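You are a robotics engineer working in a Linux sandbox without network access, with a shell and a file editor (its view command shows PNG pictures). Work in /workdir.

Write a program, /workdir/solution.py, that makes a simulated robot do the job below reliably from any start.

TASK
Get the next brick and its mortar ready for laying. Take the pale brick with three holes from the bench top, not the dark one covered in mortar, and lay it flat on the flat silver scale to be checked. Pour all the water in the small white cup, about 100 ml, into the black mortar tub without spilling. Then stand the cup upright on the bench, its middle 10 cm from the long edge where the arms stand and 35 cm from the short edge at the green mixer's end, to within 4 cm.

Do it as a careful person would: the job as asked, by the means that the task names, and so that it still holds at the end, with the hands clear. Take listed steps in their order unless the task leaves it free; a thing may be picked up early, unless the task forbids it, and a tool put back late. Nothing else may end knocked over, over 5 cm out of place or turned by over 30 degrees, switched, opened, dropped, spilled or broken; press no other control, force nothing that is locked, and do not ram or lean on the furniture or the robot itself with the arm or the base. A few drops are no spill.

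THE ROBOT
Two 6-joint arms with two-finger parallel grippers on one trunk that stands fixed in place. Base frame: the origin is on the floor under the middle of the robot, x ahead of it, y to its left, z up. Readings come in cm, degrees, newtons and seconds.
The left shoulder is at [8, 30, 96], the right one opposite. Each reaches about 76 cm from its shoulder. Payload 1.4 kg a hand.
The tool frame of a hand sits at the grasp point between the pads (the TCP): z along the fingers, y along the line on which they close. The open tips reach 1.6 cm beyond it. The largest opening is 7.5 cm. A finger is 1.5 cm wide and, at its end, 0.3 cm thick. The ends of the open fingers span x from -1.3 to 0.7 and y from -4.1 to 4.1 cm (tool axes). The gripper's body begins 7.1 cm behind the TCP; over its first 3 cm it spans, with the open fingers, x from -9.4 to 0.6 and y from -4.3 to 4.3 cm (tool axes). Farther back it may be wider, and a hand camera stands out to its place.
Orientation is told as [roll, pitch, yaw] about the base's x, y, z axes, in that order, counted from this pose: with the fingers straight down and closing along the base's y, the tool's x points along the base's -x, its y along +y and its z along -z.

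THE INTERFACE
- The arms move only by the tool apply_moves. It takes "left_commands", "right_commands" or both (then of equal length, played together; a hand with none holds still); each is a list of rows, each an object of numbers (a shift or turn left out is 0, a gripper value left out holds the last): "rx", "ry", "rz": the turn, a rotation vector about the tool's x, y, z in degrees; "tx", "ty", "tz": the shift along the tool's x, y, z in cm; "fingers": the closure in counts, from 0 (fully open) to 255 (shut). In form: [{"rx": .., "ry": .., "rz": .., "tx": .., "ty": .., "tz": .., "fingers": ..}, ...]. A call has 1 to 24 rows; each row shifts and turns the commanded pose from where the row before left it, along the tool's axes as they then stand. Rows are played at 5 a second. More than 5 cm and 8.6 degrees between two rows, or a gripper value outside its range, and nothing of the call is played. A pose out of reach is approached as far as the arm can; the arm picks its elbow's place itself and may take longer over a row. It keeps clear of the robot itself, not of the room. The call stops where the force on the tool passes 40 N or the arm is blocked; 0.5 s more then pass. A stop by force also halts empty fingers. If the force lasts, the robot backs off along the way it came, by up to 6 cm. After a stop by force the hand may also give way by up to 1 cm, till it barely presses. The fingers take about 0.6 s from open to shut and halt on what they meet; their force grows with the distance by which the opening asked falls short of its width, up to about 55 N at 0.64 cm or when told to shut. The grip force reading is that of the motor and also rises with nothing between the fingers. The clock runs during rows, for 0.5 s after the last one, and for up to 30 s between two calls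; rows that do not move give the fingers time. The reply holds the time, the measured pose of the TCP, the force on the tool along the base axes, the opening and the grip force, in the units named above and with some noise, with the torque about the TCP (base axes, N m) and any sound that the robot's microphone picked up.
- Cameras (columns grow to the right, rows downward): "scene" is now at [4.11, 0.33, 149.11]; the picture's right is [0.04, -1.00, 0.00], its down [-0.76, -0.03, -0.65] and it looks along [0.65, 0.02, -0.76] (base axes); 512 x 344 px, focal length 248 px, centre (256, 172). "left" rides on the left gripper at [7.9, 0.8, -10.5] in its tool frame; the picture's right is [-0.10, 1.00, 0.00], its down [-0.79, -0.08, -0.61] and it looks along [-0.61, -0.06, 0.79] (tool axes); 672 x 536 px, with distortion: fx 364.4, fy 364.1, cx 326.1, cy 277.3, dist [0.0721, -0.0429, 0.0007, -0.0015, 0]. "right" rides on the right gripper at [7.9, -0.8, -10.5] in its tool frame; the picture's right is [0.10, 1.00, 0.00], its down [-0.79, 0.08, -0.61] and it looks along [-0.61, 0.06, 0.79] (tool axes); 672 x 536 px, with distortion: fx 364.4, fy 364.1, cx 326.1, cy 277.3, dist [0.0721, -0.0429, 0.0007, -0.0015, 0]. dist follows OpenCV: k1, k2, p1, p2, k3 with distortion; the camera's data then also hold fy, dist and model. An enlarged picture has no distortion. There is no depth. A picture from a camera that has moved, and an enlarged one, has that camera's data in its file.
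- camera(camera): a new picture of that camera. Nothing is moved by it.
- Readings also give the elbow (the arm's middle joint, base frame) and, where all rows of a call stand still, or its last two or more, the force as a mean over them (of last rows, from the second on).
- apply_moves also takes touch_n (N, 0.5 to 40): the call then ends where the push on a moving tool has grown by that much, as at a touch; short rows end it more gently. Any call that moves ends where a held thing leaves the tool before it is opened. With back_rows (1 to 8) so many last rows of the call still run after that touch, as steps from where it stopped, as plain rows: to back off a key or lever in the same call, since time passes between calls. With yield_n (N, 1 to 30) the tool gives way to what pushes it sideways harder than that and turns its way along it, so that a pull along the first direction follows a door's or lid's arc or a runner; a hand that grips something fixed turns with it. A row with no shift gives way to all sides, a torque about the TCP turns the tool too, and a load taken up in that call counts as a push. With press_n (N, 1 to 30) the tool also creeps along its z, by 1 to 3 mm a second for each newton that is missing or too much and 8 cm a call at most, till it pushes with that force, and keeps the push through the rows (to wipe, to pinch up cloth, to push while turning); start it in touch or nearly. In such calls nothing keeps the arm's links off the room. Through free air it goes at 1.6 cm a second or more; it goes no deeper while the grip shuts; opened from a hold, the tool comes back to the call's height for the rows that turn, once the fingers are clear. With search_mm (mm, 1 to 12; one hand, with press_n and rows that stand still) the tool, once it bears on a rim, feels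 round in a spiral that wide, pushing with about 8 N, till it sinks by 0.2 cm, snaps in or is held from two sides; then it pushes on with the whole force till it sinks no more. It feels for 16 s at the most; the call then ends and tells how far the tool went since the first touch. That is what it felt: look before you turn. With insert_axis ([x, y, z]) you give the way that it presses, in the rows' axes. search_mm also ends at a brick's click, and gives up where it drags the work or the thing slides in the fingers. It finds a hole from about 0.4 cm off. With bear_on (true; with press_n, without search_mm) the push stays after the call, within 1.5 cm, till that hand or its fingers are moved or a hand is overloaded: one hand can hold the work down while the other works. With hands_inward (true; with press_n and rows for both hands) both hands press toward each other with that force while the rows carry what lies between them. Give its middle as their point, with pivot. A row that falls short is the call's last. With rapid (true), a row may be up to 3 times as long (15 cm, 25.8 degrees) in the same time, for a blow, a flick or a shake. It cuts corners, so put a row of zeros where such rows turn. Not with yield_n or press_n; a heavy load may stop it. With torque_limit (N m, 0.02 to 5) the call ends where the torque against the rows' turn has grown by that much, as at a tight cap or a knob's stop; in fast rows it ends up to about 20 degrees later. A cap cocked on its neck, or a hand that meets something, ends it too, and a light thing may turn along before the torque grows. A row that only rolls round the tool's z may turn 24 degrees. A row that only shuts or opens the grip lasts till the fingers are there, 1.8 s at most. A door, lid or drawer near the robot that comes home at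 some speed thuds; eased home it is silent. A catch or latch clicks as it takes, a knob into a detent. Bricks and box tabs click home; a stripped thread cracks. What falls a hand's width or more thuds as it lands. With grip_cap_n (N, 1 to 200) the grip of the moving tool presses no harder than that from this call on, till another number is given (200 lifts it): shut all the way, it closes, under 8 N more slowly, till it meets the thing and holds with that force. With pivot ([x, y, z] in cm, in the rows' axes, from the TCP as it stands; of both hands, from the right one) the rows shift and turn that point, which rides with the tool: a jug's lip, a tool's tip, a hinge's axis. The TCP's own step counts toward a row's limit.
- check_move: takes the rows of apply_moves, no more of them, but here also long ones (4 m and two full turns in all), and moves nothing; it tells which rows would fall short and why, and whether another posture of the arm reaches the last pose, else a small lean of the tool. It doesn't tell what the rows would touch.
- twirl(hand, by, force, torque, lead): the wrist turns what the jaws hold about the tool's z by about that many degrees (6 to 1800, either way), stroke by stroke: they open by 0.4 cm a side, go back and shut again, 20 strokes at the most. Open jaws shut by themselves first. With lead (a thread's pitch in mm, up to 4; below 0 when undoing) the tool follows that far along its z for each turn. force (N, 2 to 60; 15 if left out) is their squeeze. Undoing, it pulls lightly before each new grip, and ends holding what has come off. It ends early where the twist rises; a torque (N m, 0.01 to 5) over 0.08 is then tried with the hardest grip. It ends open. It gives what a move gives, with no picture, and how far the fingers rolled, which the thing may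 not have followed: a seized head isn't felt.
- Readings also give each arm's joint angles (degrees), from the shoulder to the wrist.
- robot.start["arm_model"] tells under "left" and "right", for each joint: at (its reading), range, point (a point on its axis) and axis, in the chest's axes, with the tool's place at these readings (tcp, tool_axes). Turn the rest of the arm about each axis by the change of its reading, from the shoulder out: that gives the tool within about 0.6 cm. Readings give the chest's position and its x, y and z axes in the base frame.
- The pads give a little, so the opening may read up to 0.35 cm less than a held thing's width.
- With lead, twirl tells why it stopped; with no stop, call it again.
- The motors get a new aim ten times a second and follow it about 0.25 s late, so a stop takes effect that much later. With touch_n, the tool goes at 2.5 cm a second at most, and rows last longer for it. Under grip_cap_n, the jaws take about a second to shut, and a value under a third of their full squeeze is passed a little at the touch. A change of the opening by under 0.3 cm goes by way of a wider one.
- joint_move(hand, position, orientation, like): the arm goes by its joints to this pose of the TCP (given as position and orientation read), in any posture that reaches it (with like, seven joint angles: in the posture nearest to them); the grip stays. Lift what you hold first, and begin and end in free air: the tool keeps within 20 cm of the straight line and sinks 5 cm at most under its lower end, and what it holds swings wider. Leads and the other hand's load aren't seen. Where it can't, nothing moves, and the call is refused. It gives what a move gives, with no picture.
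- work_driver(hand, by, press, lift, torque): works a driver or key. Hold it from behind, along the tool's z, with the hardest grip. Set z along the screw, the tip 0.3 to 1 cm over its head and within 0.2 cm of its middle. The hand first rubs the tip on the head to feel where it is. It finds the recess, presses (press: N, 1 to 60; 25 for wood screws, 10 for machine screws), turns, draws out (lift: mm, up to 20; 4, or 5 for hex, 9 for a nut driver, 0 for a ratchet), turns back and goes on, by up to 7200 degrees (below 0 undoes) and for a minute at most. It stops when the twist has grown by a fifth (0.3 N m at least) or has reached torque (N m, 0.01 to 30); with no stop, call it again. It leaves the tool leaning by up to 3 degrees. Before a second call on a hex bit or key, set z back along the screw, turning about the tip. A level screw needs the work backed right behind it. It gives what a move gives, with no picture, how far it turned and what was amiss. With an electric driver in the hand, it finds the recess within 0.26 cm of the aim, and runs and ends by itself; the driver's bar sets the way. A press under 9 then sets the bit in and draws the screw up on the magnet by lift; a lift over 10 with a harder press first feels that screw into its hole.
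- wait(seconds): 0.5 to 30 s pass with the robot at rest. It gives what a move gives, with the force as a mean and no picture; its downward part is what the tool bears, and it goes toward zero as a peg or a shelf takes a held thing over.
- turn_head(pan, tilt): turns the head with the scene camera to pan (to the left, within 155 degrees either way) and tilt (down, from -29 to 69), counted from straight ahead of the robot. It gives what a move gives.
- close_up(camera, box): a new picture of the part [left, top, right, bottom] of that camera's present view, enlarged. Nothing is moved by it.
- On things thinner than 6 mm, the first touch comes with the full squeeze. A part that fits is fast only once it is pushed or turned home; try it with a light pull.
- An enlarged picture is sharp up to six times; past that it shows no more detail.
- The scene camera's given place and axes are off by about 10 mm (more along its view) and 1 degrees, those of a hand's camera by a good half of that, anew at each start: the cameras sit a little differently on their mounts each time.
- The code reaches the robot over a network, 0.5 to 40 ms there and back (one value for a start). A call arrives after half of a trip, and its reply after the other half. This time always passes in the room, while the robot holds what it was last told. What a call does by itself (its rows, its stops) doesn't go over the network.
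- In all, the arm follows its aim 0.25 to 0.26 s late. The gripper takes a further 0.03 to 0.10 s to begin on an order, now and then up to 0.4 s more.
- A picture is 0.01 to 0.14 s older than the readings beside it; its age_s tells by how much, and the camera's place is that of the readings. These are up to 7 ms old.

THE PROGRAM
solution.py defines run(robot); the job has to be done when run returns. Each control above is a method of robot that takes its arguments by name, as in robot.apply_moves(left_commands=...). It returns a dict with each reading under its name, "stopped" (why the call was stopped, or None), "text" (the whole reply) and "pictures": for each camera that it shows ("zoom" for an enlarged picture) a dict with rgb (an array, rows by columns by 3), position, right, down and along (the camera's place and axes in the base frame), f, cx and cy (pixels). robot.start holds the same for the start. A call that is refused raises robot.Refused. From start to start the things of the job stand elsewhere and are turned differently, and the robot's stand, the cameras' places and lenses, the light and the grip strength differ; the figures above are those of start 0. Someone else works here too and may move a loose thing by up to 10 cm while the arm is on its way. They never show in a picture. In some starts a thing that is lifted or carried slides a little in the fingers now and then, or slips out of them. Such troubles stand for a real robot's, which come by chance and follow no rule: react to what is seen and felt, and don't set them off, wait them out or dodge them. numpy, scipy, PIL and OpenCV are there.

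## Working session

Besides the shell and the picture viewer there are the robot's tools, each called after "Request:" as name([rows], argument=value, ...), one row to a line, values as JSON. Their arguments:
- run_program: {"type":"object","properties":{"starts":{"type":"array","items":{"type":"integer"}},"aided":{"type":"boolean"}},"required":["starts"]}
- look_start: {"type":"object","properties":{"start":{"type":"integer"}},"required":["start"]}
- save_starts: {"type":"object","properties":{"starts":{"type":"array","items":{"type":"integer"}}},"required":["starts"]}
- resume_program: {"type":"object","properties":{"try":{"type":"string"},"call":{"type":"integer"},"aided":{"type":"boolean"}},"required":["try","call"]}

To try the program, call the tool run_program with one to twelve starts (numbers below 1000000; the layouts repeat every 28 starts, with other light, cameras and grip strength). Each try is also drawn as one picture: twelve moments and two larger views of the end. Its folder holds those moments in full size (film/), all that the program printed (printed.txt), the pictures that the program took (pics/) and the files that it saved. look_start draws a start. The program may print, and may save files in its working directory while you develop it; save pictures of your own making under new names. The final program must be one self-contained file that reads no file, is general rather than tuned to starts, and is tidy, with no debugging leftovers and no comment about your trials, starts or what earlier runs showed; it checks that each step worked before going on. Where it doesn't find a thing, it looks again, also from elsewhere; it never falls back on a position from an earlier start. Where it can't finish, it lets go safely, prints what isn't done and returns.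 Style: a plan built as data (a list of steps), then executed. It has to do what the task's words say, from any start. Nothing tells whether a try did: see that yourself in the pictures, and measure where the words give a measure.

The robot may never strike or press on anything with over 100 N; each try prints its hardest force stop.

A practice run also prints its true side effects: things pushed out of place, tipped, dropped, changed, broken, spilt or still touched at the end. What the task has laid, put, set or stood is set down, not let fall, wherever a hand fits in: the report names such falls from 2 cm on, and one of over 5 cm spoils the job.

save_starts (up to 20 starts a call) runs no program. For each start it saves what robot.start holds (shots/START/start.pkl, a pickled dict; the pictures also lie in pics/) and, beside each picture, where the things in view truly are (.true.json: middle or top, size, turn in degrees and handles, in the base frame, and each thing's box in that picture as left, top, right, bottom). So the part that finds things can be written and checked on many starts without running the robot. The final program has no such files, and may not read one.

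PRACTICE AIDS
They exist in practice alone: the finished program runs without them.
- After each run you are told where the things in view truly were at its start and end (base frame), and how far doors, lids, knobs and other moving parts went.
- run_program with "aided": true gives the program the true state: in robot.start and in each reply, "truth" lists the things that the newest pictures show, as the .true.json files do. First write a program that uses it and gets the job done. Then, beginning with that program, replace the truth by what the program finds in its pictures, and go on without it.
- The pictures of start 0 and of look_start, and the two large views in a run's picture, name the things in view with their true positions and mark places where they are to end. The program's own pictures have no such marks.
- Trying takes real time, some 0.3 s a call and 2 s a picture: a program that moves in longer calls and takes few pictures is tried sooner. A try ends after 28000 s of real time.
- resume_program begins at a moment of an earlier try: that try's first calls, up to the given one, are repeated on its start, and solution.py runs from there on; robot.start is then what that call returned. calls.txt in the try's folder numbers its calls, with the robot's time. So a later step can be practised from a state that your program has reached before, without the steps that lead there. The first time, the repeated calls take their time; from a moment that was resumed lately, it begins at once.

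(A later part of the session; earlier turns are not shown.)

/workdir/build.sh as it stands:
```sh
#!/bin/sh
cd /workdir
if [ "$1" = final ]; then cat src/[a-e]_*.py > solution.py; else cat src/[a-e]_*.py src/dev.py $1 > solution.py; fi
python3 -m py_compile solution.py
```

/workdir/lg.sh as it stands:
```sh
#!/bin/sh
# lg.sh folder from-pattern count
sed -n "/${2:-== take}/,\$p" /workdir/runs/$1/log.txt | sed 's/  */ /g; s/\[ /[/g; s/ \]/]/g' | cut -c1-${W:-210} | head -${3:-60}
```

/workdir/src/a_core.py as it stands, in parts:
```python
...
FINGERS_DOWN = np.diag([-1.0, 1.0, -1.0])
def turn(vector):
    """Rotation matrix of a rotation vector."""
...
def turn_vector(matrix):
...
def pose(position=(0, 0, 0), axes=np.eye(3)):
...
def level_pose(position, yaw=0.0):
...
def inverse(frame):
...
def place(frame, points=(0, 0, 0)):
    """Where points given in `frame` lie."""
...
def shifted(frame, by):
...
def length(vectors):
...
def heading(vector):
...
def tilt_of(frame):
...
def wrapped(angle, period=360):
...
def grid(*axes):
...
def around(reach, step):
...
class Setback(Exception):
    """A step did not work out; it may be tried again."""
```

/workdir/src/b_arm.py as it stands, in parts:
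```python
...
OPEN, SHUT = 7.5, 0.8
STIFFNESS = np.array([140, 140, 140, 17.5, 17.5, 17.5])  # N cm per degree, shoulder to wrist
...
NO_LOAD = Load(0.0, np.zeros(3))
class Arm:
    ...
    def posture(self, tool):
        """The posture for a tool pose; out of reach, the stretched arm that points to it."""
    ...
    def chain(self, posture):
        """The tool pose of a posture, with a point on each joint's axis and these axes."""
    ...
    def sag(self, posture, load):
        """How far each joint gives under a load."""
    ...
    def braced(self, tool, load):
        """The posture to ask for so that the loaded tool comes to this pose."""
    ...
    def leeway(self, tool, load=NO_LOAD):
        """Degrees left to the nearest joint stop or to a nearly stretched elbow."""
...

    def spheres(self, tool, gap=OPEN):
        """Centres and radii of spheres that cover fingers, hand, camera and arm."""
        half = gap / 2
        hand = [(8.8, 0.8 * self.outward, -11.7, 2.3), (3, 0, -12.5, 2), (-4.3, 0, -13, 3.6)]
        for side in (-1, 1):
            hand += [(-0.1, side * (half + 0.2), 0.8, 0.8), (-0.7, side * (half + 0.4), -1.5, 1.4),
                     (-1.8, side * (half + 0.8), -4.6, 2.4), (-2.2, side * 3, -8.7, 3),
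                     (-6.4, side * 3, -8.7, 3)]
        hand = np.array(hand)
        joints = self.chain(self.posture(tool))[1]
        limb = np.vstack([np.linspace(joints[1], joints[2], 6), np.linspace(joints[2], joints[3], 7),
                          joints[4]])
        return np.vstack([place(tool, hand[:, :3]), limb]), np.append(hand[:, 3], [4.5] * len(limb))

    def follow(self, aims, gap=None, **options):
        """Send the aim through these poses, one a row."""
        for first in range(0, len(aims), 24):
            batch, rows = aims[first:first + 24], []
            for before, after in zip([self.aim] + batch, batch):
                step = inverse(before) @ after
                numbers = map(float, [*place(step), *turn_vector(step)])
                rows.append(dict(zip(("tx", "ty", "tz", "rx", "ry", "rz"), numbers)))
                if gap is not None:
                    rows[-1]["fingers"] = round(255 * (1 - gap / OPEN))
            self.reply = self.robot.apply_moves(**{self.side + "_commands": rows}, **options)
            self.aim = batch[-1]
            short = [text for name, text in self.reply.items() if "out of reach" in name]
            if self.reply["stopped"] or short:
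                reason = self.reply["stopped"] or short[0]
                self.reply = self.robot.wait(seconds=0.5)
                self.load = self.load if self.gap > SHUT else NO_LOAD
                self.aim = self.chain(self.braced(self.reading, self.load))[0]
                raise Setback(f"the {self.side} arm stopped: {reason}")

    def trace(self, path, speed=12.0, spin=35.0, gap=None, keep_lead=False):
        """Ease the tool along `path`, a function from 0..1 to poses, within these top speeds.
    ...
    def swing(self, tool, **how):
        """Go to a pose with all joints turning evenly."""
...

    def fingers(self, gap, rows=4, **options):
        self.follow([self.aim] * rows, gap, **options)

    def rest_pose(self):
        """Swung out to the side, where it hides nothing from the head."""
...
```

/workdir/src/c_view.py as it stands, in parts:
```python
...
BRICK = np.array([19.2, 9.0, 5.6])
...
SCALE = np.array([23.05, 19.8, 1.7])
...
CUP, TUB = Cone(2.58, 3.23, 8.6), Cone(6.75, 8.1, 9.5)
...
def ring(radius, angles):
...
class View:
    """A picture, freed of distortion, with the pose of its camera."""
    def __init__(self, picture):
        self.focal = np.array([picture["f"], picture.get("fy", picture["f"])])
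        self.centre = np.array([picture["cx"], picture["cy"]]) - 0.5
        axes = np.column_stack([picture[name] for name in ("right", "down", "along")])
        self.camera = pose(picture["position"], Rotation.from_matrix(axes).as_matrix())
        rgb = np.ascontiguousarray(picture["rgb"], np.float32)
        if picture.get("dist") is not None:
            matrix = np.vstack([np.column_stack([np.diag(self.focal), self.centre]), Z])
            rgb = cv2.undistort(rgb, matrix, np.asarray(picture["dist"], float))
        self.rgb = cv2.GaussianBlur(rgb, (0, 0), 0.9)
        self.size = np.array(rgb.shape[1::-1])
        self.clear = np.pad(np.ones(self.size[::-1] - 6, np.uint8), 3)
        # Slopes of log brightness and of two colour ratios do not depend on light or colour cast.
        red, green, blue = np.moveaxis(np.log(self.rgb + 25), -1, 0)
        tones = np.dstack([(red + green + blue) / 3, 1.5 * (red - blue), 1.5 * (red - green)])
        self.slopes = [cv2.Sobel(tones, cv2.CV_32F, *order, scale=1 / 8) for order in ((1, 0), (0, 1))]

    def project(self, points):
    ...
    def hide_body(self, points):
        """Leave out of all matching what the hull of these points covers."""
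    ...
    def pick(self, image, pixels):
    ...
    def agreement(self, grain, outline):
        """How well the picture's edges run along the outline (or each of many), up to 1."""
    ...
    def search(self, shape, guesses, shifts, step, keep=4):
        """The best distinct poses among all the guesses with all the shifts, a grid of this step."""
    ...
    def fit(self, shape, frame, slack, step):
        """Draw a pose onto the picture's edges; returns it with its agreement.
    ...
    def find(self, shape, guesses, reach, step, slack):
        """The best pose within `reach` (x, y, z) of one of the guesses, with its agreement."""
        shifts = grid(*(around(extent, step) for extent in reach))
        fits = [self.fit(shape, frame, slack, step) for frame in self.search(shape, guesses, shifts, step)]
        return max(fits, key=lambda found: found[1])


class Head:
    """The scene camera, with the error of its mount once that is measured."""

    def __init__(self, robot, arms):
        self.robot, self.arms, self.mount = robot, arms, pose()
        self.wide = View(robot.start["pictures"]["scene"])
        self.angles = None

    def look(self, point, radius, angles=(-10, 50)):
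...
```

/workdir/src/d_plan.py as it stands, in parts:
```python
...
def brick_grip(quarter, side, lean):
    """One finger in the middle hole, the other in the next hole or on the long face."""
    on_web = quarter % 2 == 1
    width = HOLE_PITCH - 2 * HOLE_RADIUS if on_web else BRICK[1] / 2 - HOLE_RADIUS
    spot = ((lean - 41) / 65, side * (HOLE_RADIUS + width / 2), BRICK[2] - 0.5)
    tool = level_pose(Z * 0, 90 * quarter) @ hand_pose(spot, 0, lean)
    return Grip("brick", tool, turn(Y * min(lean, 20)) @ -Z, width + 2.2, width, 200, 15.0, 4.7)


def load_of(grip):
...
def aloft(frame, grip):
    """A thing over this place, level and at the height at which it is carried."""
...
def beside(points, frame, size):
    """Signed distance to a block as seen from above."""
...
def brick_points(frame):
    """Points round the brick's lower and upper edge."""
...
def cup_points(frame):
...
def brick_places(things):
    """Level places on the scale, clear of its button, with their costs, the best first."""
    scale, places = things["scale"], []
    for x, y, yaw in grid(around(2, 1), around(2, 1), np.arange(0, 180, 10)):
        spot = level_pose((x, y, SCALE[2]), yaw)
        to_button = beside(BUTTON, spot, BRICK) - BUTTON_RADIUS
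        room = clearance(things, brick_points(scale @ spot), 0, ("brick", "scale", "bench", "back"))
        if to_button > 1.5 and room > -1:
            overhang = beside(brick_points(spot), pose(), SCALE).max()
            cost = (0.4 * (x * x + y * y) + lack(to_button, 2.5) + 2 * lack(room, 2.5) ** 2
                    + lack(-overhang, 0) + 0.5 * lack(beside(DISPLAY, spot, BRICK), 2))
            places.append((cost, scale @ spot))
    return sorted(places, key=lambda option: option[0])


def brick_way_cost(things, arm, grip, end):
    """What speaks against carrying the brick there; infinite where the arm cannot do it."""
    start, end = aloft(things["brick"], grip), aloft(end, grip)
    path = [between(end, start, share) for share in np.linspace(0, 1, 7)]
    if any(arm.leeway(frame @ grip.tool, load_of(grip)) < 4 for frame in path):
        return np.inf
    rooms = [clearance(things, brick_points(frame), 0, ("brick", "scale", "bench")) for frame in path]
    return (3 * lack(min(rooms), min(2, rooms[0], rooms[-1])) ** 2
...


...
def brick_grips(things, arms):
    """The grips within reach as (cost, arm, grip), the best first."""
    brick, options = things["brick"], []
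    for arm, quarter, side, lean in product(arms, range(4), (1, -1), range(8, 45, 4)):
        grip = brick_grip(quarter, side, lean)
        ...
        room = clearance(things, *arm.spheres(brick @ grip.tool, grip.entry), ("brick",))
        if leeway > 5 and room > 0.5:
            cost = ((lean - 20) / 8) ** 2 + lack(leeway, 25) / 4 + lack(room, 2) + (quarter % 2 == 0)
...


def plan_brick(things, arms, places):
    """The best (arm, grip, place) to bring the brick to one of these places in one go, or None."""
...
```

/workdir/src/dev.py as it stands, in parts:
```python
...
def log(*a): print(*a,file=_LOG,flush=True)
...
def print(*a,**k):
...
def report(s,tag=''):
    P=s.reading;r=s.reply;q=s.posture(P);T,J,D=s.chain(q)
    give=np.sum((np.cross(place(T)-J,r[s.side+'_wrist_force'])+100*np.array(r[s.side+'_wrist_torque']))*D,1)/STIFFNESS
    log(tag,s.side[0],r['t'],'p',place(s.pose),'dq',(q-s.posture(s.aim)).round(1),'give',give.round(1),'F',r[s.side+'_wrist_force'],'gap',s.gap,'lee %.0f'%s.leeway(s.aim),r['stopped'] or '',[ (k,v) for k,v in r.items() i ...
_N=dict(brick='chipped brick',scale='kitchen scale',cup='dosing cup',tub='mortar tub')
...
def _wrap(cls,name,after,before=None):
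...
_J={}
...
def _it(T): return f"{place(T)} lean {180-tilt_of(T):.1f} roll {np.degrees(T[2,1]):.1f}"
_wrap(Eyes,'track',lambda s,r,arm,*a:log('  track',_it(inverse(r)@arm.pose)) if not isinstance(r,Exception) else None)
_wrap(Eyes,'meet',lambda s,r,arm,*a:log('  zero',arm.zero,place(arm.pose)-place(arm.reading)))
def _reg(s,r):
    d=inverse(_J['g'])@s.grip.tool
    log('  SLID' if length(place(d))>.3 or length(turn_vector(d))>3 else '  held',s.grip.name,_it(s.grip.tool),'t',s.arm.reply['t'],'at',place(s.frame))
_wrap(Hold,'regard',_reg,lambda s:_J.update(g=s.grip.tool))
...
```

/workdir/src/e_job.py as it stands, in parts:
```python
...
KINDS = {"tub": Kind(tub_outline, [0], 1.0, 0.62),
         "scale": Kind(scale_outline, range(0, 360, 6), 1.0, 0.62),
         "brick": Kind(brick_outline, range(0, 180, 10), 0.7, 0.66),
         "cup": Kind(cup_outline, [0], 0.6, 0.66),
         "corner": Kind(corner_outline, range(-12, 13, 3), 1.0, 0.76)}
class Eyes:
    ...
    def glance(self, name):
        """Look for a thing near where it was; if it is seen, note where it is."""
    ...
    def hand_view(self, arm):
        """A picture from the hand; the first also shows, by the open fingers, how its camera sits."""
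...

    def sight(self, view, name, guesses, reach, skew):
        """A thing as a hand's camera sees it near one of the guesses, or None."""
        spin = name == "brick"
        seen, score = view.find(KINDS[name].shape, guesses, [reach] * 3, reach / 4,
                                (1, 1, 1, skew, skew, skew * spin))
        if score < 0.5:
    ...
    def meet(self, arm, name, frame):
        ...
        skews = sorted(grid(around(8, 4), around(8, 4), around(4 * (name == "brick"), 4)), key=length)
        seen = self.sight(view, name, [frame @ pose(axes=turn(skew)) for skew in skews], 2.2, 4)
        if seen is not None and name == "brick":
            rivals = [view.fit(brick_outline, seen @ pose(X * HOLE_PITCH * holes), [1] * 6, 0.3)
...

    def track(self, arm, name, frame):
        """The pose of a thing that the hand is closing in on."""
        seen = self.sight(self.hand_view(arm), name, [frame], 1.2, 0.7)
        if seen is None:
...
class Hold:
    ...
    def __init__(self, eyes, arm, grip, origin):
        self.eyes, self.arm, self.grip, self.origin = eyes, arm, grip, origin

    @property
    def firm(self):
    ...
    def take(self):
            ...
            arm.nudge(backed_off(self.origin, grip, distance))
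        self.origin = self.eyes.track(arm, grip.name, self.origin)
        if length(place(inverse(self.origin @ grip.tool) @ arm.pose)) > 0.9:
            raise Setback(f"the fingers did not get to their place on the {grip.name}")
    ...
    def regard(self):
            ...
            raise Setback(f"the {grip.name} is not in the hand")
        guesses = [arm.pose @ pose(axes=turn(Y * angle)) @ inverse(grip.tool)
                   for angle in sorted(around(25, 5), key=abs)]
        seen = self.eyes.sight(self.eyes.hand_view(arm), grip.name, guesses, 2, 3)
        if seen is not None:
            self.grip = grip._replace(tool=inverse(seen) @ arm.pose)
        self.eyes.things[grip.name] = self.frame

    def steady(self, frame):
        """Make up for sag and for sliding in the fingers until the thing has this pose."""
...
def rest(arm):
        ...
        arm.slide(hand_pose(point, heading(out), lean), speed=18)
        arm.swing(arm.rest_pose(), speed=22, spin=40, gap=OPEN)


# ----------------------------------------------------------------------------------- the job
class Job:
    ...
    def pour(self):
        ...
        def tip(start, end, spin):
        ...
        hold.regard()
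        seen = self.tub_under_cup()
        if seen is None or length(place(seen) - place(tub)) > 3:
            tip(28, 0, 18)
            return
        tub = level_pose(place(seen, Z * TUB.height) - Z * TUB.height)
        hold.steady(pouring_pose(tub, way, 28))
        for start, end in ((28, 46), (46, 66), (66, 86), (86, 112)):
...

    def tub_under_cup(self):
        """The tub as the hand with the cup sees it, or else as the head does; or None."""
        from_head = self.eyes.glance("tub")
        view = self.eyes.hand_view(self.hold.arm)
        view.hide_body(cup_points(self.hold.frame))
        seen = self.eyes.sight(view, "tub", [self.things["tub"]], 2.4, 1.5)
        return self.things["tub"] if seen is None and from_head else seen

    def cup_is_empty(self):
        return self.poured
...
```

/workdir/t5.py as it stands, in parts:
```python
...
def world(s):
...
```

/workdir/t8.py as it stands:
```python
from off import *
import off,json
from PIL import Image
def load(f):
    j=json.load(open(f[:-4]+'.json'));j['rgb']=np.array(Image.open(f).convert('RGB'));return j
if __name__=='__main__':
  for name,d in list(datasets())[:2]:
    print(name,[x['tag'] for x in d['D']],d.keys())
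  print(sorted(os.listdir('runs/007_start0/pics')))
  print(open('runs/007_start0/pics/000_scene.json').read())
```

View /tmp/m.png

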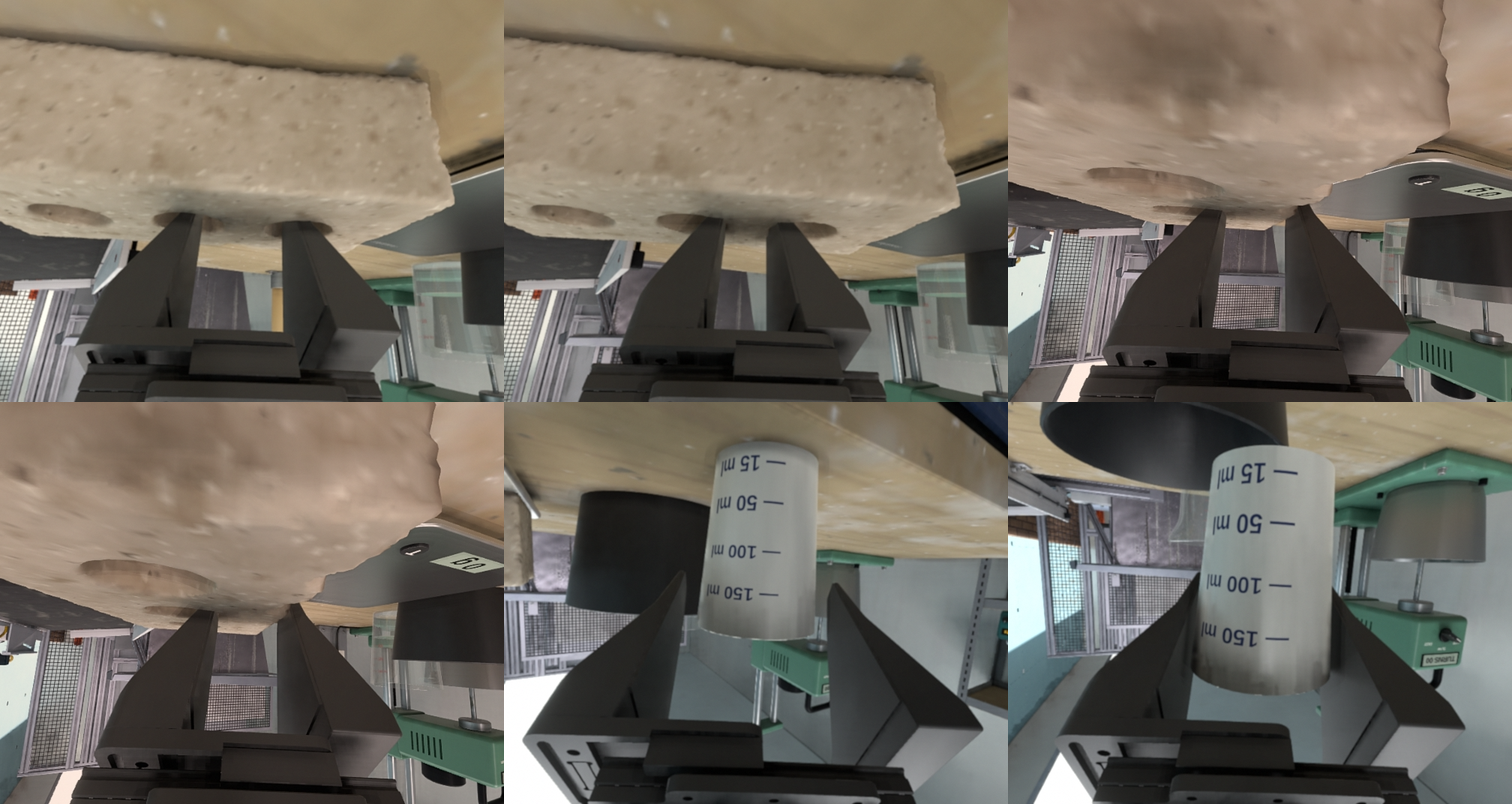

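```bash
cd /workdir; grep "@@" runs/011_start10/log.txt | sed 's/  */ /g' | cut -c1-150
```

```text
@@ lift ok lag 11.7 cm 22.3 deg [ 0.1 5.2 5.2 11.4 -0.9 -1.7] z 94.8 [2.4, 0.2, -16.0]
@@ still ok lag 11.6 cm 22.2 deg [ 0.2 5.1 5.1 11.5 -0.9 -1.8] z 94.9 [0.4, -0.3, -18.2]
@@ up 4 ok lag 11.6 cm 22.4 deg [ 0. 5.2 5.3 11.2 -0.9 -1.8] z 96.7 [6.2, -0.1, -16.0]
@@ down 4 ok lag 10.6 cm 21.7 deg [ 0.2 4.5 3.6 12.9 -1. -1.8] z 95.9 [2.5, 0.1, -13.3]
@@ up 1 ok lag 11.7 cm 22.5 deg [ 0.2 5.3 5.3 11.3 -1. -1.8] z 96.7 [-1.2, 0.8, -19.5]
@@ down 1 ok lag 10.6 cm 21.6 deg [ 0.1 4.5 3.6 12.9 -0.9 -1.8] z 96.0 [2.8, -0.4, -13.3]
@@ side 8 ok lag 10.6 cm 21.0 deg [ 0.5 3.6 5.3 11.1 -2.4 -2.5] z 96.3 [-3.7, 2.6, -17.4]
@@ back 8 ok lag 11.0 cm 22.2 deg [ 0.1 5.4 3.6 12.6 -0.6 -1.6] z 95.9 [9.1, -1.9, -14.4]
@@ side 2 ok lag 10.6 cm 21.4 deg [ 0.5 4.1 4.7 11.5 -2.2 -2.4] z 96.2 [-3.8, 2.1, -17.7]
@@ back 2 ok lag 11.1 cm 22.2 deg [-0.2 5.5 3.7 12.6 -0.4 -1.4] z 95.9 [4.4, -1.4, -15.5]
@@ lean 2 ok lag 11.4 cm 23.1 deg [ 0.2 5.6 3.5 13.4 -1.4 -1.7] z 96.2 [9.0, -1.1, -13.3]
@@ lean 4 BLOCK d: stopped in row 6 (right han lag 0.0 cm 0.0 deg [0. 0. 0. 0. 0. 0.] z 93.6 [0.3, 1.0, -4.0]
@@ lift ok lag 9.1 cm 17.2 deg [-0.1 2.8 4.9 8.6 -0.5 -2.4] z 97.2 [-2.5, 0.0, -19.6]
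@@ tip 5 BLOCK d: stopped in row 11 (right ha lag 0.0 cm 0.0 deg [0. 0. 0. 0. 0. 0.] z 93.9 [-2.7, 0.7, -5.7]
@@ lift BLOCK d: stopped in row 15 (right ha lag 0.0 cm 0.0 deg [0. 0. 0. 0. 0. 0.] z 93.8 [-2.5, 0.5, -7.0]
@@ untip 5 BLOCK d: stopped in row 24 (right ha lag 0.0 cm 0.0 deg [0. 0. 0. 0. 0. 0.] z 93.6 [-2.9, 0.9, -4.2]
@@ lift BLOCK d: stopped in row 15 (right ha lag 0.0 cm 0.0 deg [0. 0. 0. 0. 0. 0.] z 93.6 [-3.9, 1.6, -4.3]
@@ tip 10 BLOCK d: stopped in row 21 (right ha lag 0.0 cm 0.0 deg [0. 0. 0. 0. 0. 0.] z 93.9 [-2.6, 0.3, -5.5]
@@ lift BLOCK d: stopped in row 15 (right ha lag 0.0 cm 0.0 deg [0. 0. 0. 0. 0. 0.] z 93.8 [-2.2, -0.1, -6.7]
@@ untip 10 BLOCK d: stopped in row 17 (right ha lag 0.0 cm 0.0 deg [0. 0. 0. 0. 0. 0.] z 93.8 [-3.2, 1.7, -7.5]
@@ lift BLOCK d: stopped in row 15 (right ha lag 0.0 cm 0.0 deg [0. 0. 0. 0. 0. 0.] z 93.7 [-2.7, 0.6, -4.9]
@@ tip 20 BLOCK d: stopped in row 17 (right ha lag 0.0 cm 0.0 deg [0. 0. 0. 0. 0. 0.] z 93.9 [-2.6, -0.1, -6.4]
@@ lift BLOCK d: stopped in row 15 (right ha lag 0.0 cm 0.0 deg [0. 0. 0. 0. 0. 0.] z 93.9 [-3.3, 0.6, -7.2]
@@ untip 20 BLOCK d: stopped in row 16 (right ha lag 0.0 cm 0.0 deg [0. 0. 0. 0. 0. 0.] z 93.8 [-3.3, 0.3, -6.3]
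@@ lift BLOCK d: stopped in row 15 (right ha lag 0.0 cm 0.0 deg [0. 0. 0. 0. 0. 0.] z 93.7 [-2.9, 0.4, -5.8]
@@ tip 35 BLOCK d: stopped in row 17 (right ha lag 0.0 cm 0.0 deg [0. 0. 0. 0. 0. 0.] z 94.0 [-3.1, 0.4, -7.7]
@@ lift BLOCK d: stopped in row 15 (right ha lag 0.0 cm 0.0 deg [0. 0. 0. 0. 0. 0.] z 93.9 [-3.5, 1.4, -6.9]
@@ untip 35 BLOCK d: stopped in row 15 (right ha lag 0.0 cm 0.0 deg [0. 0. 0. 0. 0. 0.] z 93.9 [-2.7, 0.7, -6.6]
@@ lift BLOCK d: stopped in row 15 (right ha lag 0.0 cm 0.0 deg [0. 0. 0. 0. 0. 0.] z 93.8 [-3.7, -0.3, -5.1]
```

```bash
cd /workdir; cat > cmp.py <<'E'
import re,sys,numpy as np
np.set_printoptions(precision=1,suppress=True)
for d in sys.argv[1:]:
  E={}
  for l in open(d+'/log.txt'):
    m=re.search(r'TRUE (\w+) \[(.*?)\] yaw (\S+) tilt (\S+) z .*est \[(.*?)\] yaw (\S+) up \[(.*?)\]',l)
    if m:
        c=np.array(eval(m[2]));e=np.array(m[5].split(),float);u=np.radians(np.array(m[7].split(),float));t=float(m[4])
        if 70<t<110: continue
        z=np.append(u,np.sqrt(max(0,1-u@u))*(1 if t<90 else -1));err=e+z*(2.83 if m[1]=='brick' else 4.27)-c
        E.setdefault((m[1],t>20),[]).append([*err,np.degrees(np.arccos(z[2]))-t])
  print(d,' | '.join(f"{k[0]}{'*' if k[1] else ''} {np.median(v,0)} max {np.abs(v).max(0)}" for k,v in E.items()))
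E
python3 cmp.py runs/009_start2; c=runs/009_start2/pics;  python3 mont.py 3 0.75 $(ls $c/*right.png | sed -n '27p') $(ls $c/*zoom.png | sed -n '19,21p;24,25p')
```

```text
runs/009_start2 brick [-0.1 -0.1  0.2 -0.8] max [0.3 0.1 0.4 1.6] | cup [ 0.   0.5 -0.3 -1.1] max [0.6 0.6 0.4 8.8] | cup* [ 0.2  0.3 -0.6 -1.4] max [0.2 0.4 0.7 1.7]
```

View /tmp/m.png

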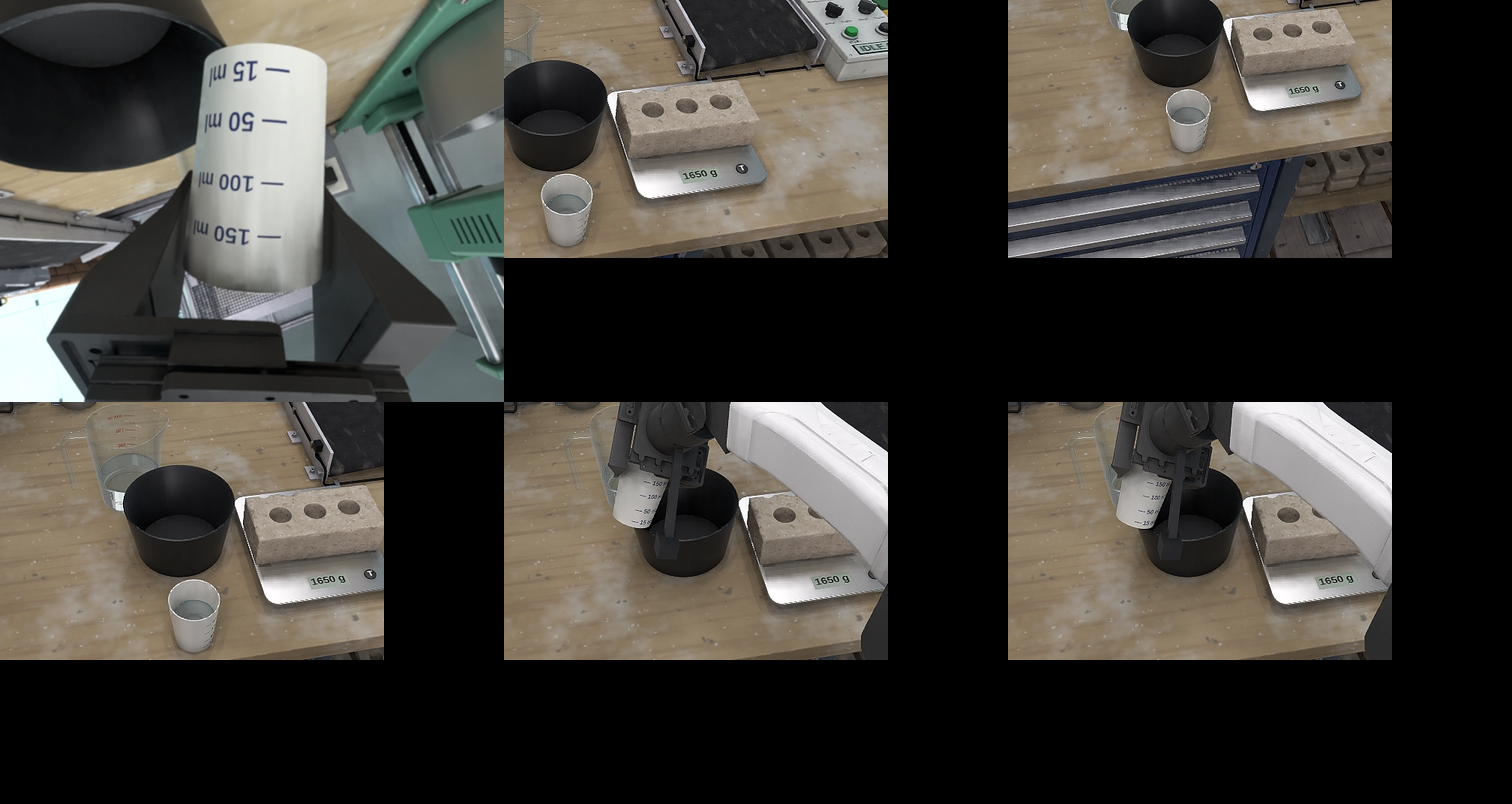

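```bash
cd /workdir; python3 - <<'E'
p='src/c_view.py';s=open(p).read()
s=s.replace('''        self.slopes = [cv2.Sobel(''','''        self.speckle = cv2.GaussianBlur(tones[..., 0], (0, 0), 1.2) - cv2.GaussianBlur(tones[..., 0], (0, 0), 6)
        self.slopes = [cv2.Sobel(''')
s=s.replace('''        """The best pose within `reach` (x, y, z) of one of the guesses, with its agreement."""
        shifts = grid(*(around(extent, step) for extent in reach))
        fits = [self.fit(shape, frame, slack, step) for frame in self.search(shape, guesses, shifts, step)]
        return max(fits, key=lambda found: found[1])
''','''        """The best pose near one of the guesses, with its agreement.

        The first guess is the likeliest; `reach` counts along its axes.
        """
        shifts = grid(*(around(extent, step) for extent in reach)) @ guesses[0][:3, :3].T
        frames = [guesses[0], *self.search(shape, guesses, shifts, step)]
        return max((self.fit(shape, frame, slack, step) for frame in frames), key=lambda found: found[1])

    def on_brick(self, pixels, brick):
        """The points of the brick, in its frame, that these pixels show; NaN beside it."""
        camera = inverse(brick) @ self.camera
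        rays = np.insert((pixels - self.centre) / self.focal, 2, 1, axis=-1) @ camera[:3, :3].T
        low, high = ((BRICK * side - place(camera)) / rays for side in ((-0.5, -0.5, 0), (0.5, 0.5, 1)))
        enter, leave = np.minimum(low, high).max(-1), np.maximum(low, high).min(-1)
        seen = (0 < enter) & (enter < leave) & (self.pick(self.clear, pixels) > 0)
        return place(camera) + rays * np.where(seen, enter, np.nan)[..., None]

    def patches(self, brick, half=22):
        """Bits of the brick's speckled face, each with the point of the brick that it shows."""
        pixels = grid(*(np.arange(half + 10, extent - half - 10, 2 * half) for extent in self.size))
        points = self.on_brick(pixels[:, None] + grid(*[(0, -half - 8, half + 8)] * 2), brick)
        found = [(spots[0], self.speckle[row - half:row + half + 1, column - half:column + half + 1])
                 for spots, (column, row) in zip(points, pixels) if np.isfinite(spots).all()]
        return sorted(found, key=lambda patch: -patch[1].std())[:30]

    def follow_patches(self, patches, brick):
        """The brick's pose by where its patches are found again, or None."""
        points, pixels = [], []
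        for point, patch in patches:
            _, score, _, corner = cv2.minMaxLoc(cv2.matchTemplate(self.speckle, patch, cv2.TM_CCOEFF_NORMED))
            if score > 0.55:
                points.append(point)
                pixels.append(np.add(corner, len(patch) // 2))
        if len(points) < 6:
            return None
        points, pixels = np.array(points), np.array(pixels)

        def moved(values):
            return brick @ pose(values[:3], turn(5 * values[3:]))

        def gaps(values):
            return self.project(place(moved(values), points)) - pixels

        # Start from the patches that have shifted alike, then take in all that agree with the fit.
        values = np.zeros(6)
        alike = length(gaps(values)[:, None] - gaps(values)) < 25
        agreed = alike[alike.sum(1).argmax()]
        for limit in (15, 8, 5):
            values = least_squares(lambda trial: np.append(gaps(trial)[agreed], trial), values, loss="soft_l1").x
            agreed = length(gaps(values)) < limit
        return moved(values) if agreed.sum() >= 6 else None
''')
open(p,'w').write(s)
E
cat > t10.py <<'E'
from t8 import *
for d,ref,others,T in (('009_start0','038',('041','033','046','049'),level_pose((59.22,-31.35,87.96),114.1)),('009_start10','041',('038','033','043','048','051'),level_pose((46.09,-33.41,87.95),19.5))):
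    v=View(load(f'runs/{d}/pics/{ref}_right.png'))
    G=[T@pose(axes=turn(s)) for s in sorted(grid(*[around(4,2)]*3),key=length)]
    v0=View(load(f'runs/{d}/pics/033_right.png'))
    T,s=v0.find(brick_outline,G,(1.5,1.5,1.5),.3,(1,1,1,2,2,2));print(d,s)
    P=v.patches(T);print(len(P))
    for o in others:
        w=View(load(f'runs/{d}/pics/{o}_right.png'));g=w.camera@inverse(v.camera)@T;t0=time.time()
        r=w.follow_patches(P,g)
        print(o,None if r is None else ('vs rigid',place(inverse(g)@r),turn_vector(inverse(g)@r),'vs static',place(inverse(T)@r),turn_vector(inverse(T)@r)),'%.2f'%(time.time()-t0))
E
python3 t10.py | sed 's/array//g'
```

```text
009_start0 0.6134149119442703
30
041 ('vs rigid', ([0.01, 0.04, 0.07]), ([ 0.03, -0.06,  0.03]), 'vs static', ([-0.02, -0.01, -0.02]), ([ 0.04, -0.05,  0.05])) 0.24
033 ('vs rigid', ([ 0.12, -1.01, -2.73]), ([-1.03,  0.15,  0.06]), 'vs static', ([-0.01, -0.13,  0.03]), ([-0.08,  0.36,  0.23])) 0.25
046 ('vs rigid', ([-0.03,  0.22,  0.07]), ([ 1.57,  0.45, -0.2 ]), 'vs static', ([0.97, 2.58, 0.92]), ([-4.43, -0.77, -1.68])) 0.24
049 ('vs rigid', ([0.01, 0.23, 0.03]), ([ 1.87,  0.05, -0.15]), 'vs static', ([ 1.57, -0.83,  1.49]), ([-7.2 , -2.29, -2.43])) 0.24
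009_start10 0.690923916782204
30
038 ('vs rigid', ([0.  , 0.18, 0.01]), ([ 0.02,  0.12, -0.16]), 'vs static', ([-0.04,  0.09, -0.02]), ([-0.04,  0.1 ,  0.05])) 0.25
033 None 0.25
043 ('vs rigid', ([ 0.06, -0.03, -0.16]), ([-0.27, -0.61, -0.06]), 'vs static', ([-0.45, -1.01,  2.66]), ([ 0.37, -0.51,  0.81])) 0.25
048 None 0.26
051 None 0.26
```

```bash
cd /workdir; b=runs/009_start10/pics; python3 mont.py 4 0.55 $b/041_right.png $b/043_right.png $b/048_right.png $b/051_right.png; ./lg.sh 009_start10 "== take" 60 | grep TRUE
```

```text
 TRUE brick [46.0, -33.5, 90.8] yaw -161.0 tilt 0 z [88.0, 93.7] est [46.08 -33.44 88.04] yaw 19.2 up [0. 0.2]
 TRUE brick [45.7, -34.3, 93.2] yaw -160.0 tilt 1 z [90.1, 96.2] est [45.53 -32.86 91.31] yaw 19.2 up [2.2 -1.1]
 TRUE brick [40.2, -32.8, 91.1] yaw -161.0 tilt 3 z [88.0, 94.2] est [41.07 -33.38 88.34] yaw 19.1 up [12.1 -1.2]
```

View /tmp/m.png

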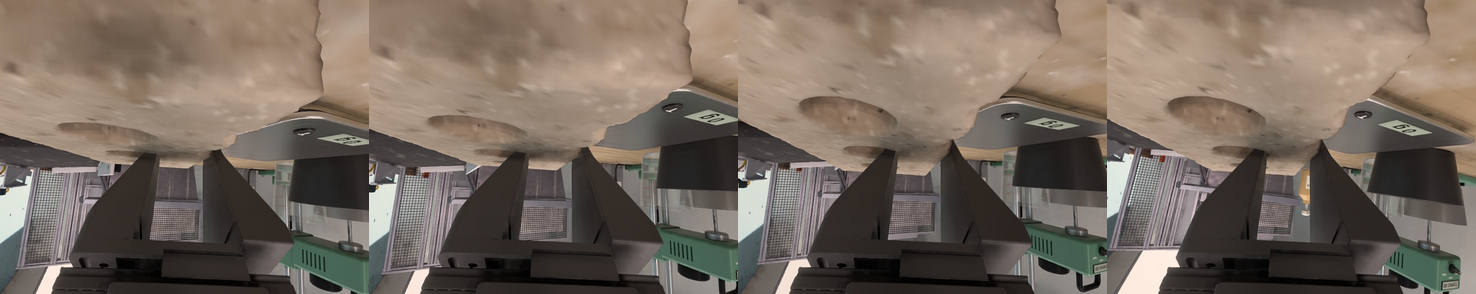

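```bash
cd /workdir; python3 - <<'E'
p='src/c_view.py';s=open(p).read()
a=s.index('    def patches(self');b=s.index('class Head:')
s=s[:a]+'''    def matches(self, guess, before, then, half=20, reach=60):
        """Points of the brick and their pixels, by its speckle as the view `before` showed it."""
        square = np.dstack(np.meshgrid(*[around(half, 1)] * 2))
        for centre in grid(*(np.arange(1.5 * half, extent - half, 2 * half) for extent in self.size)):
            points = self.on_brick(centre + square, guess)
            if not np.isfinite(points).all():
                continue
            source = before.project(place(then, points)).astype(np.float32)
            if before.pick(before.clear, source).all():
                patch = cv2.remap(before.speckle, source, None, cv2.INTER_LINEAR)
                window = cv2.getRectSubPix(self.speckle, [2 * (half + reach) + 1] * 2, centre)
                _, score, _, corner = cv2.minMaxLoc(cv2.matchTemplate(window, patch, cv2.TM_CCOEFF_NORMED))
                if score > 0.6:
                    yield [*points[half, half], *(centre + corner - reach)]

    def follow_brick(self, guess, before, then):
        """The brick's pose, from its pose `then` in the view `before`, and how many patches agree."""
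        found = np.array(list(self.matches(guess, before, then)))
        if len(found) < 6:
            return guess, 0

        def moved(values):
            return guess @ pose(values[:3], turn(5 * values[3:]))

        def gaps(values):
            return self.project(place(moved(values), found[:, :3])) - found[:, 3:]

        # Start from the patches that have shifted alike, then take in all that agree with the fit.
        values = np.zeros(6)
        alike = length(gaps(values)[:, None] - gaps(values)) < 15
        agreed = alike[alike.sum(1).argmax()]
        for limit in (12, 7, 4):
            values = least_squares(lambda trial: np.append(gaps(trial)[agreed], trial), values, loss="soft_l1").x
            agreed = length(gaps(values)) < limit
        return moved(values), agreed.sum()


'''+s[b:]
open(p,'w').write(s)
E
cat > t10.py <<'E'
from t8 import *
for d,ref,others,T,g0 in (('009_start0','038',('041','033','046','049'),level_pose((59.22,-31.35,87.96),114.1),(2.67,.33,5.06)),('009_start10','041',('038','033','043','048','051'),level_pose((46.09,-33.41,87.95),19.5),(0,2.94,5.16))):
    v=View(load(f'runs/{d}/pics/{ref}_right.png'))
    G=[T@pose(axes=turn(s)) for s in sorted(grid(*[around(4,2)]*3),key=length)]
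    v0=View(load(f'runs/{d}/pics/033_right.png'))
    T,s=v0.find(brick_outline,G,(1.5,1.5,1.5),.3,(1,1,1,2,2,2));print(d,s)
    ax=X if d.endswith('t0') else Y
    for o in others:
        w=View(load(f'runs/{d}/pics/{o}_right.png'));g=w.camera@inverse(v.camera)@T;t0=time.time()
        R=[w.follow_brick(g@pose(g0,turn(ax*a))@pose(-np.array(g0)-Z*dz),v,T) for dz in (0,1) for a in (0,-7,7,-14,14,-21,21)]
        r=max(R,key=lambda x:x[1])[0]
        print(o,[int(x[1]) for x in R],place(inverse(g)@r),turn_vector(inverse(g)@r),'%.2f'%(time.time()-t0))
E
python3 t10.py
```

```text
009_start0 0.6134149119442703
041 [61, 48, 58, 16, 55, 5, 46, 55, 36, 61, 8, 57, 3, 50] [0.02 0.04 0.06] [ 0.12 -0.13  0.07] 2.54
033 [19, 57, 2, 52, 3, 21, 2, 58, 54, 25, 39, 3, 15, 2] [ 0.1  -1.02 -2.68] [-1.68 -0.19 -0.2 ] 2.12
046 [57, 39, 57, 14, 60, 5, 52, 52, 14, 59, 3, 60, 3, 55] [-0.02  0.2   0.08] [ 1.49  0.47 -0.06] 1.90
049 [58, 37, 58, 13, 60, 4, 55, 52, 22, 60, 4, 60, 4, 53] [0.   0.22 0.06] [ 1.62  0.15 -0.17] 2.19
009_start10 0.690923916782204
038 [59, 5, 2, 4, 2, 3, 1, 6, 4, 45, 3, 2, 4, 2] [-0.02  0.14 -0.01] [-0.11  0.25 -0.36] 1.97
033 [4, 3, 2, 9, 0, 5, 1, 3, 23, 5, 10, 3, 9, 2] [ 1.16 -0.1  -3.39] [-1.23  0.18 -0.28] 2.11
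043 [55, 5, 2, 3, 2, 3, 3, 31, 3, 29, 5, 3, 5, 2] [ 0.12  0.02 -0.05] [ 0.15 -1.32 -0.01] 2.63
048 [5, 40, 2, 19, 3, 3, 2, 26, 15, 4, 4, 1, 4, 2] [ 0.46 -0.02 -0.14] [-0.   -5.52 -0.31] 2.38
051 [5, 40, 2, 16, 2, 3, 2, 22, 17, 6, 5, 2, 3, 2] [ 0.47 -0.02 -0.13] [ 0.09 -5.58 -0.38] 2.46
```

```bash
cd /workdir; cat > ed.py <<'E'
def sub(p,a,b,n=1):
    p='/workdir/src/'+p;s=open(p).read();assert s.count(a)>=1,('missing',a[:60]);assert n!=1 or s.count(a)==1,('many',a[:60]);open(p,'w').write(s.replace(a,b))
def cut(p,a,b,new):
    p='/workdir/src/'+p;s=open(p).read();i=s.index(a);j=s.index(b,i) if b else len(s);open(p,'w').write(s[:i]+new+s[j:])
E
python3 - <<'E'
from ed import *
sub('b_arm.py','''    def spheres(self''','''    def bears(self, tool, load):
        """Whether the load can be held here; a tool that hangs far below its aim counts as blocked."""
        aim = self.chain(self.braced(tool, load))[0]
        return (self.leeway(aim) > 4 and length(place(aim) - place(tool)) < 10.9
                and abs(self.sag(self.posture(tool), load)).max() < 11.8)

    def spheres(self''')
sub('b_arm.py','''                self.reply = self.robot.wait(seconds=0.5)
                self.load = self.load if self.gap > SHUT else NO_LOAD
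                self.aim = self.chain(self.braced(self.reading, self.load))[0]
                raise Setback(f"the {self.side} arm stopped: {reason}")
''','''                self.reply = self.robot.wait(seconds=0.5)
                if self.gap < SHUT or "blocked" in reason:
                    self.load = NO_LOAD
                self.aim = self.chain(self.braced(self.reading, self.load))[0]
                raise Setback(f"the {self.side} arm stopped: {reason}")
''')
sub('b_arm.py','''    def fingers(self''','''    def jump(self, aim):
        """Leave the way to the robot. Unlike rows, this also tells the aim anew after a stop."""
        angles = Rotation.from_matrix(aim[:3, :3] @ FINGERS_DOWN).as_euler("xyz", degrees=True)
        self.reply = self.robot.joint_move(hand=self.side, position=place(aim).tolist(),
                                           orientation=angles.tolist())
        self.aim = self.reading if self.reply["stopped"] else aim

    def fingers(self''')
sub('d_plan.py','200, 15.0, 4.7)','200, 16.2, 4.7)')
sub('d_plan.py','''if any(arm.leeway(frame @ grip.tool, load_of(grip)) < 4 for frame in path):''','''if not all(arm.bears(frame @ grip.tool, load_of(grip)) for frame in path):''')
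sub('d_plan.py','("brick", "scale", "bench", "back"))','("brick", "scale", "bench", "back", "jug"))')
sub('d_plan.py','range(8, 45, 4)','range(8, 41, 4)')
sub('d_plan.py','if leeway > 5 and room > 0.5:','if room > 0.5 and arm.bears(aloft(brick, grip) @ grip.tool, load_of(grip)):')
sub('e_job.py','''    def sight(self, view, name, guesses, reach, skew):
        """A thing as a hand's camera sees it near one of the guesses, or None."""
        spin = name == "brick"
        seen, score = view.find(KINDS[name].shape, guesses, [reach] * 3, reach / 4,
                                (1, 1, 1, skew, skew, skew * spin))''','''    def sight(self, view, name, guesses, reach, step, skew):
        """A thing as a hand's camera sees it near one of the guesses, or None."""
        spin = name == "brick"
        seen, score = view.find(KINDS[name].shape, guesses, reach, step, (1, 1, 1, skew, skew, skew * spin))''')
sub('e_job.py','for skew in skews], 2.2, 4)','for skew in skews],\n                          (2.5, 2.5, 1.5), 0.5, 4)')
sub('e_job.py','[frame], 1.2, 0.7)','[frame], (0.9, 0.9, 0.9), 0.3, 0.7)')
sub('e_job.py','''        self.eyes, self.arm, self.grip, self.origin = eyes, arm, grip, origin
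''','''        self.eyes, self.arm, self.grip, self.origin = eyes, arm, grip, origin
        self.first_view = None
''')
sub('e_job.py','''    def track(self, arm, name, frame):
        """The pose of a thing that the hand is closing in on."""
        seen = self.sight(self.hand_view(arm), name,''','''    def track(self, view, name, frame):
        """The pose of a thing that the hand is closing in on."""
        seen = self.sight(view, name,''')
sub('e_job.py','''        self.origin = self.eyes.track(arm, grip.name, self.origin)
        if length''','''        self.first_view = self.eyes.hand_view(arm)
        self.origin = self.eyes.track(self.first_view, grip.name, self.origin)
        if length''')
sub('e_job.py','self.eyes.track(arm, grip.name','self.eyes.track(self.eyes.hand_view(arm), grip.name')
cut('e_job.py','''        guesses = [arm.pose @ pose(axes=turn(Y * angle))''','''        if seen is not None:
            self.grip''','''        view = self.eyes.hand_view(arm)
        seen = self.find_cup(view) if grip.name == "cup" else self.find_brick(view)
''')
sub('e_job.py','''    def steady(self''','''    def pivoted(self, reach, step):
        """The thing's poses had it turned between the fingers, the smallest turns first."""
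        return [self.arm.pose @ pose(axes=turn(Y * angle)) @ inverse(self.grip.tool)
                for angle in sorted(around(reach, step), key=abs)]

    def find_cup(self, view):
        return self.eyes.sight(view, "cup", self.pivoted(33, 3), (1.5, 0.25, 2.5), 0.25, 3)

    def find_brick(self, view):
        best, most = None, 11
        for sunk, guess in product((0, 1), self.pivoted(21, 7)):
            seen, count = view.follow_brick(shifted(guess, Z * -sunk), self.first_view, self.origin)
            if count > most:
                best, most = seen, count
            if most >= 30:
                break
        return best

    def steady(self''')
sub('e_job.py','''        arm.swing(arm.rest_pose(), speed=22, spin=40, gap=OPEN)
''','''        arm.swing(arm.rest_pose(), speed=22, spin=40, gap=OPEN)
        arm.jump(arm.rest_pose())
''')
sub('e_job.py','''        seen = self.tub_under_cup()
        if seen is None or length(place(seen) - place(tub)) > 3:
            tip(28, 0, 18)
            return
        tub = level_pose(place(seen, Z * TUB.height) - Z * TUB.height)
''','''        seen = self.tub_under_cup()
        if seen is None or length(place(seen)[:2] - place(tub)[:2]) > 1.5:
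            tip(28, 0, 18)
            return
''')
cut('e_job.py','    def tub_under_cup','    def cup_is_empty','''    def tub_under_cup(self):
        """The tub as the head sees it, or else as the hand with the cup does; or None."""
        if self.eyes.glance("tub"):
            return self.things["tub"]
        view = self.eyes.hand_view(self.hold.arm)
        view.hide_body(cup_points(self.hold.frame))
        return self.eyes.sight(view, "tub", [self.things["tub"]], (1.2, 1.2, 1.2), 0.3, 1.5)

''')
sub('dev.py',"""_wrap(Eyes,'track',lambda s,r,arm,*a:log('  track',_it(inverse(r)@arm.pose))""","""_wrap(View,'follow_brick',lambda s,r,*a:_J.setdefault('n',[]).append(int(r[1])))
_wrap(Arm,'jump',lambda s,r,*a:report(s,'   jump'))
_wrap(Eyes,'track',lambda s,r,*a:log('  track',_it(inverse(r)@_J['job'].hold.arm.pose))""")
sub('dev.py',"'at',place(s.frame))","'at',place(s.frame),_J.pop('n',''))")
sub('dev.py',"'give',give.round(1),","")
sub('dev.py',"""    give=np.sum((np.cross(place(T)-J,r[s.side+'_wrist_force'])+100*np.array(r[s.side+'_wrist_torque']))*D,1)/STIFFNESS
""","")
E
./build.sh; cat > t11.py <<'E'
from t5 import *
from multiprocessing import Pool
a=arms[1]
def one(k):
    rng=np.random.default_rng(k);th=world(k%14)
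    while 1:
        b=level_pose(place(th['brick'])+ring(rng.uniform(3,10),rng.uniform(0,360)),heading(th['brick'][:,0])+rng.uniform(-20,20)) if k%2 else level_pose(place(th['scale'])+(rng.uniform(-11,8),rng.uniform(-31,-21),0),rng.uniform(0,180))
        P=brick_points(b)
        if beside(P,th['scale'],SCALE).min()>.5 and P[:,0].min()>th['corner'][0,3] and P[:,0].max()<th['corner'][0,3]+32: break
    th['brick']=b;p=plan_brick(th,arms,brick_places(th))
    return k,place(b)[:2],wrapped(heading(b[:,0]),180),None if p is None else (round(p[1].width,1),round(180-tilt_of(p[1].tool))),len(brick_grips(th,arms))
if __name__=='__main__':
    g=brick_grip(0,1,44);T=level_pose((46,-33.4,90),19.5)@g.tool
    print(a.sag(a.posture(T),load_of(g)),length(place(a.chain(a.braced(T,load_of(g)))[0])-place(T)),os.cpu_count())
    R=Pool().map(one,range(280))
    from collections import Counter
    print(sorted(Counter(str(r[3]) for r in R).items()))
    for r in R:
        if r[3] is None: print(r[0]%14,r[1].round(),round(r[2]),r[4],end=' ; ')
E
OMP_NUM_THREADS=1 python3 t11.py | sed 's/np.float64//g'; python3 t5.py | cut -c1-45
```

```text
[ 0.    4.41  4.4  12.69 -0.58 -1.97] 11.172075630613124 2
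[('(2.1, 24)', 11), ('(2.1, 28)', 71), ('(2.1, 32)', 71), ('(2.1, 36)', 11), ('(2.1, 40)', 2), ('((2.9), 28)', 10), ('((2.9), 32)', 65), ('((2.9), 36)', 5), ('None', 34)]
7 [ 62. -55.] -87 0 ; 13 [ 57. -54.] 15 0 ; 0 [ 61. -32.] -81 0 ; 2 [ 56. -57.] 17 0 ; 0 [ 62. -29.] -84 0 ; 8 [ 60. -42.] -81 0 ; 9 [ 59. -46.] 41 0 ; 13 [ 58. -54.] -8 0 ; 2 [ 57. -60.] -69 0 ; 7 [ 61. -53.] -85 0 ; 2 [ 59. -60.] 78 0 ; 7 [ 55. -60.] -85 0 ; 2 [ 58. -57.] 78 0 ; 8 [ 63. -45.] -82 0 ; 4 [ 60. -46.] 54 0 ; 7 [ 58. -60.] 87 0 ; 0 [ 56. -32.] 37 4 ; 7 [ 55. -56.] 72 0 ; 2 [ 58. -53.] -19 0 ; 8 [ 58. -46.] -64 0 ; 13 [ 57. -52.] 5 0 ; 1 [ 56. -55.] -73 0 ; 2 [ 59. -53.] 43 0 ; 7 [ 61. -45.] 80 0 ; 2 [ 56. -58.] 87 0 ; 4 [ 63. -46.] 82 0 ; 7 [ 55. -59.] -89 0 ; 2 [ 58. -54.] -9 0 ; 7 [ 61. -55.] 68 0 ; 2 [ 58. -61.] 43 0 ; 2 [ 56. -53.] -51 0 ; 7 [ 58. -54.] 88 0 ; 8 [ 64. -48.] 83 0 ; 9 [ 60. -44.] 64 0 ; 0: r w2.1 lean 32 at [0. 0.] 120 0.5s | l cup
1: r w2.1 lean 28 at [0. 0.] 90 0.5s | l cup 
2: r w2.1 lean 28 at [0. 0.] 90 0.5s | l cup 
3: r w2.1 lean 28 at [-1.  0.] 90 0.5s | l cu
4: r w2.1 lean 36 at [0. 0.] 140 0.3s | l cup
5: r w2.1 lean 24 at [0. 0.] 90 0.5s | l cup 
6: r w2.9 lean 32 at [-2.  1.] 180 1.1s | l c
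7: r w2.1 lean 32 at [0. 0.] 90 0.5s | l cup 
8: r w2.1 lean 28 at [0. 0.] -90 0.7s | l cup
9: r w2.1 lean 32 at [0. 0.] -90 0.5s | l cup
10: r w2.9 lean 28 at [0. 1.] 180 0.8s | l cu
11: r w2.9 lean 32 at [0. 0.] -10 0.8s | l cu
12: r w2.1 lean 32 at [0. 0.] -90 0.6s | l cu
13: r w2.9 lean 28 at [0. 1.] 0 0.5s | l cup 
```

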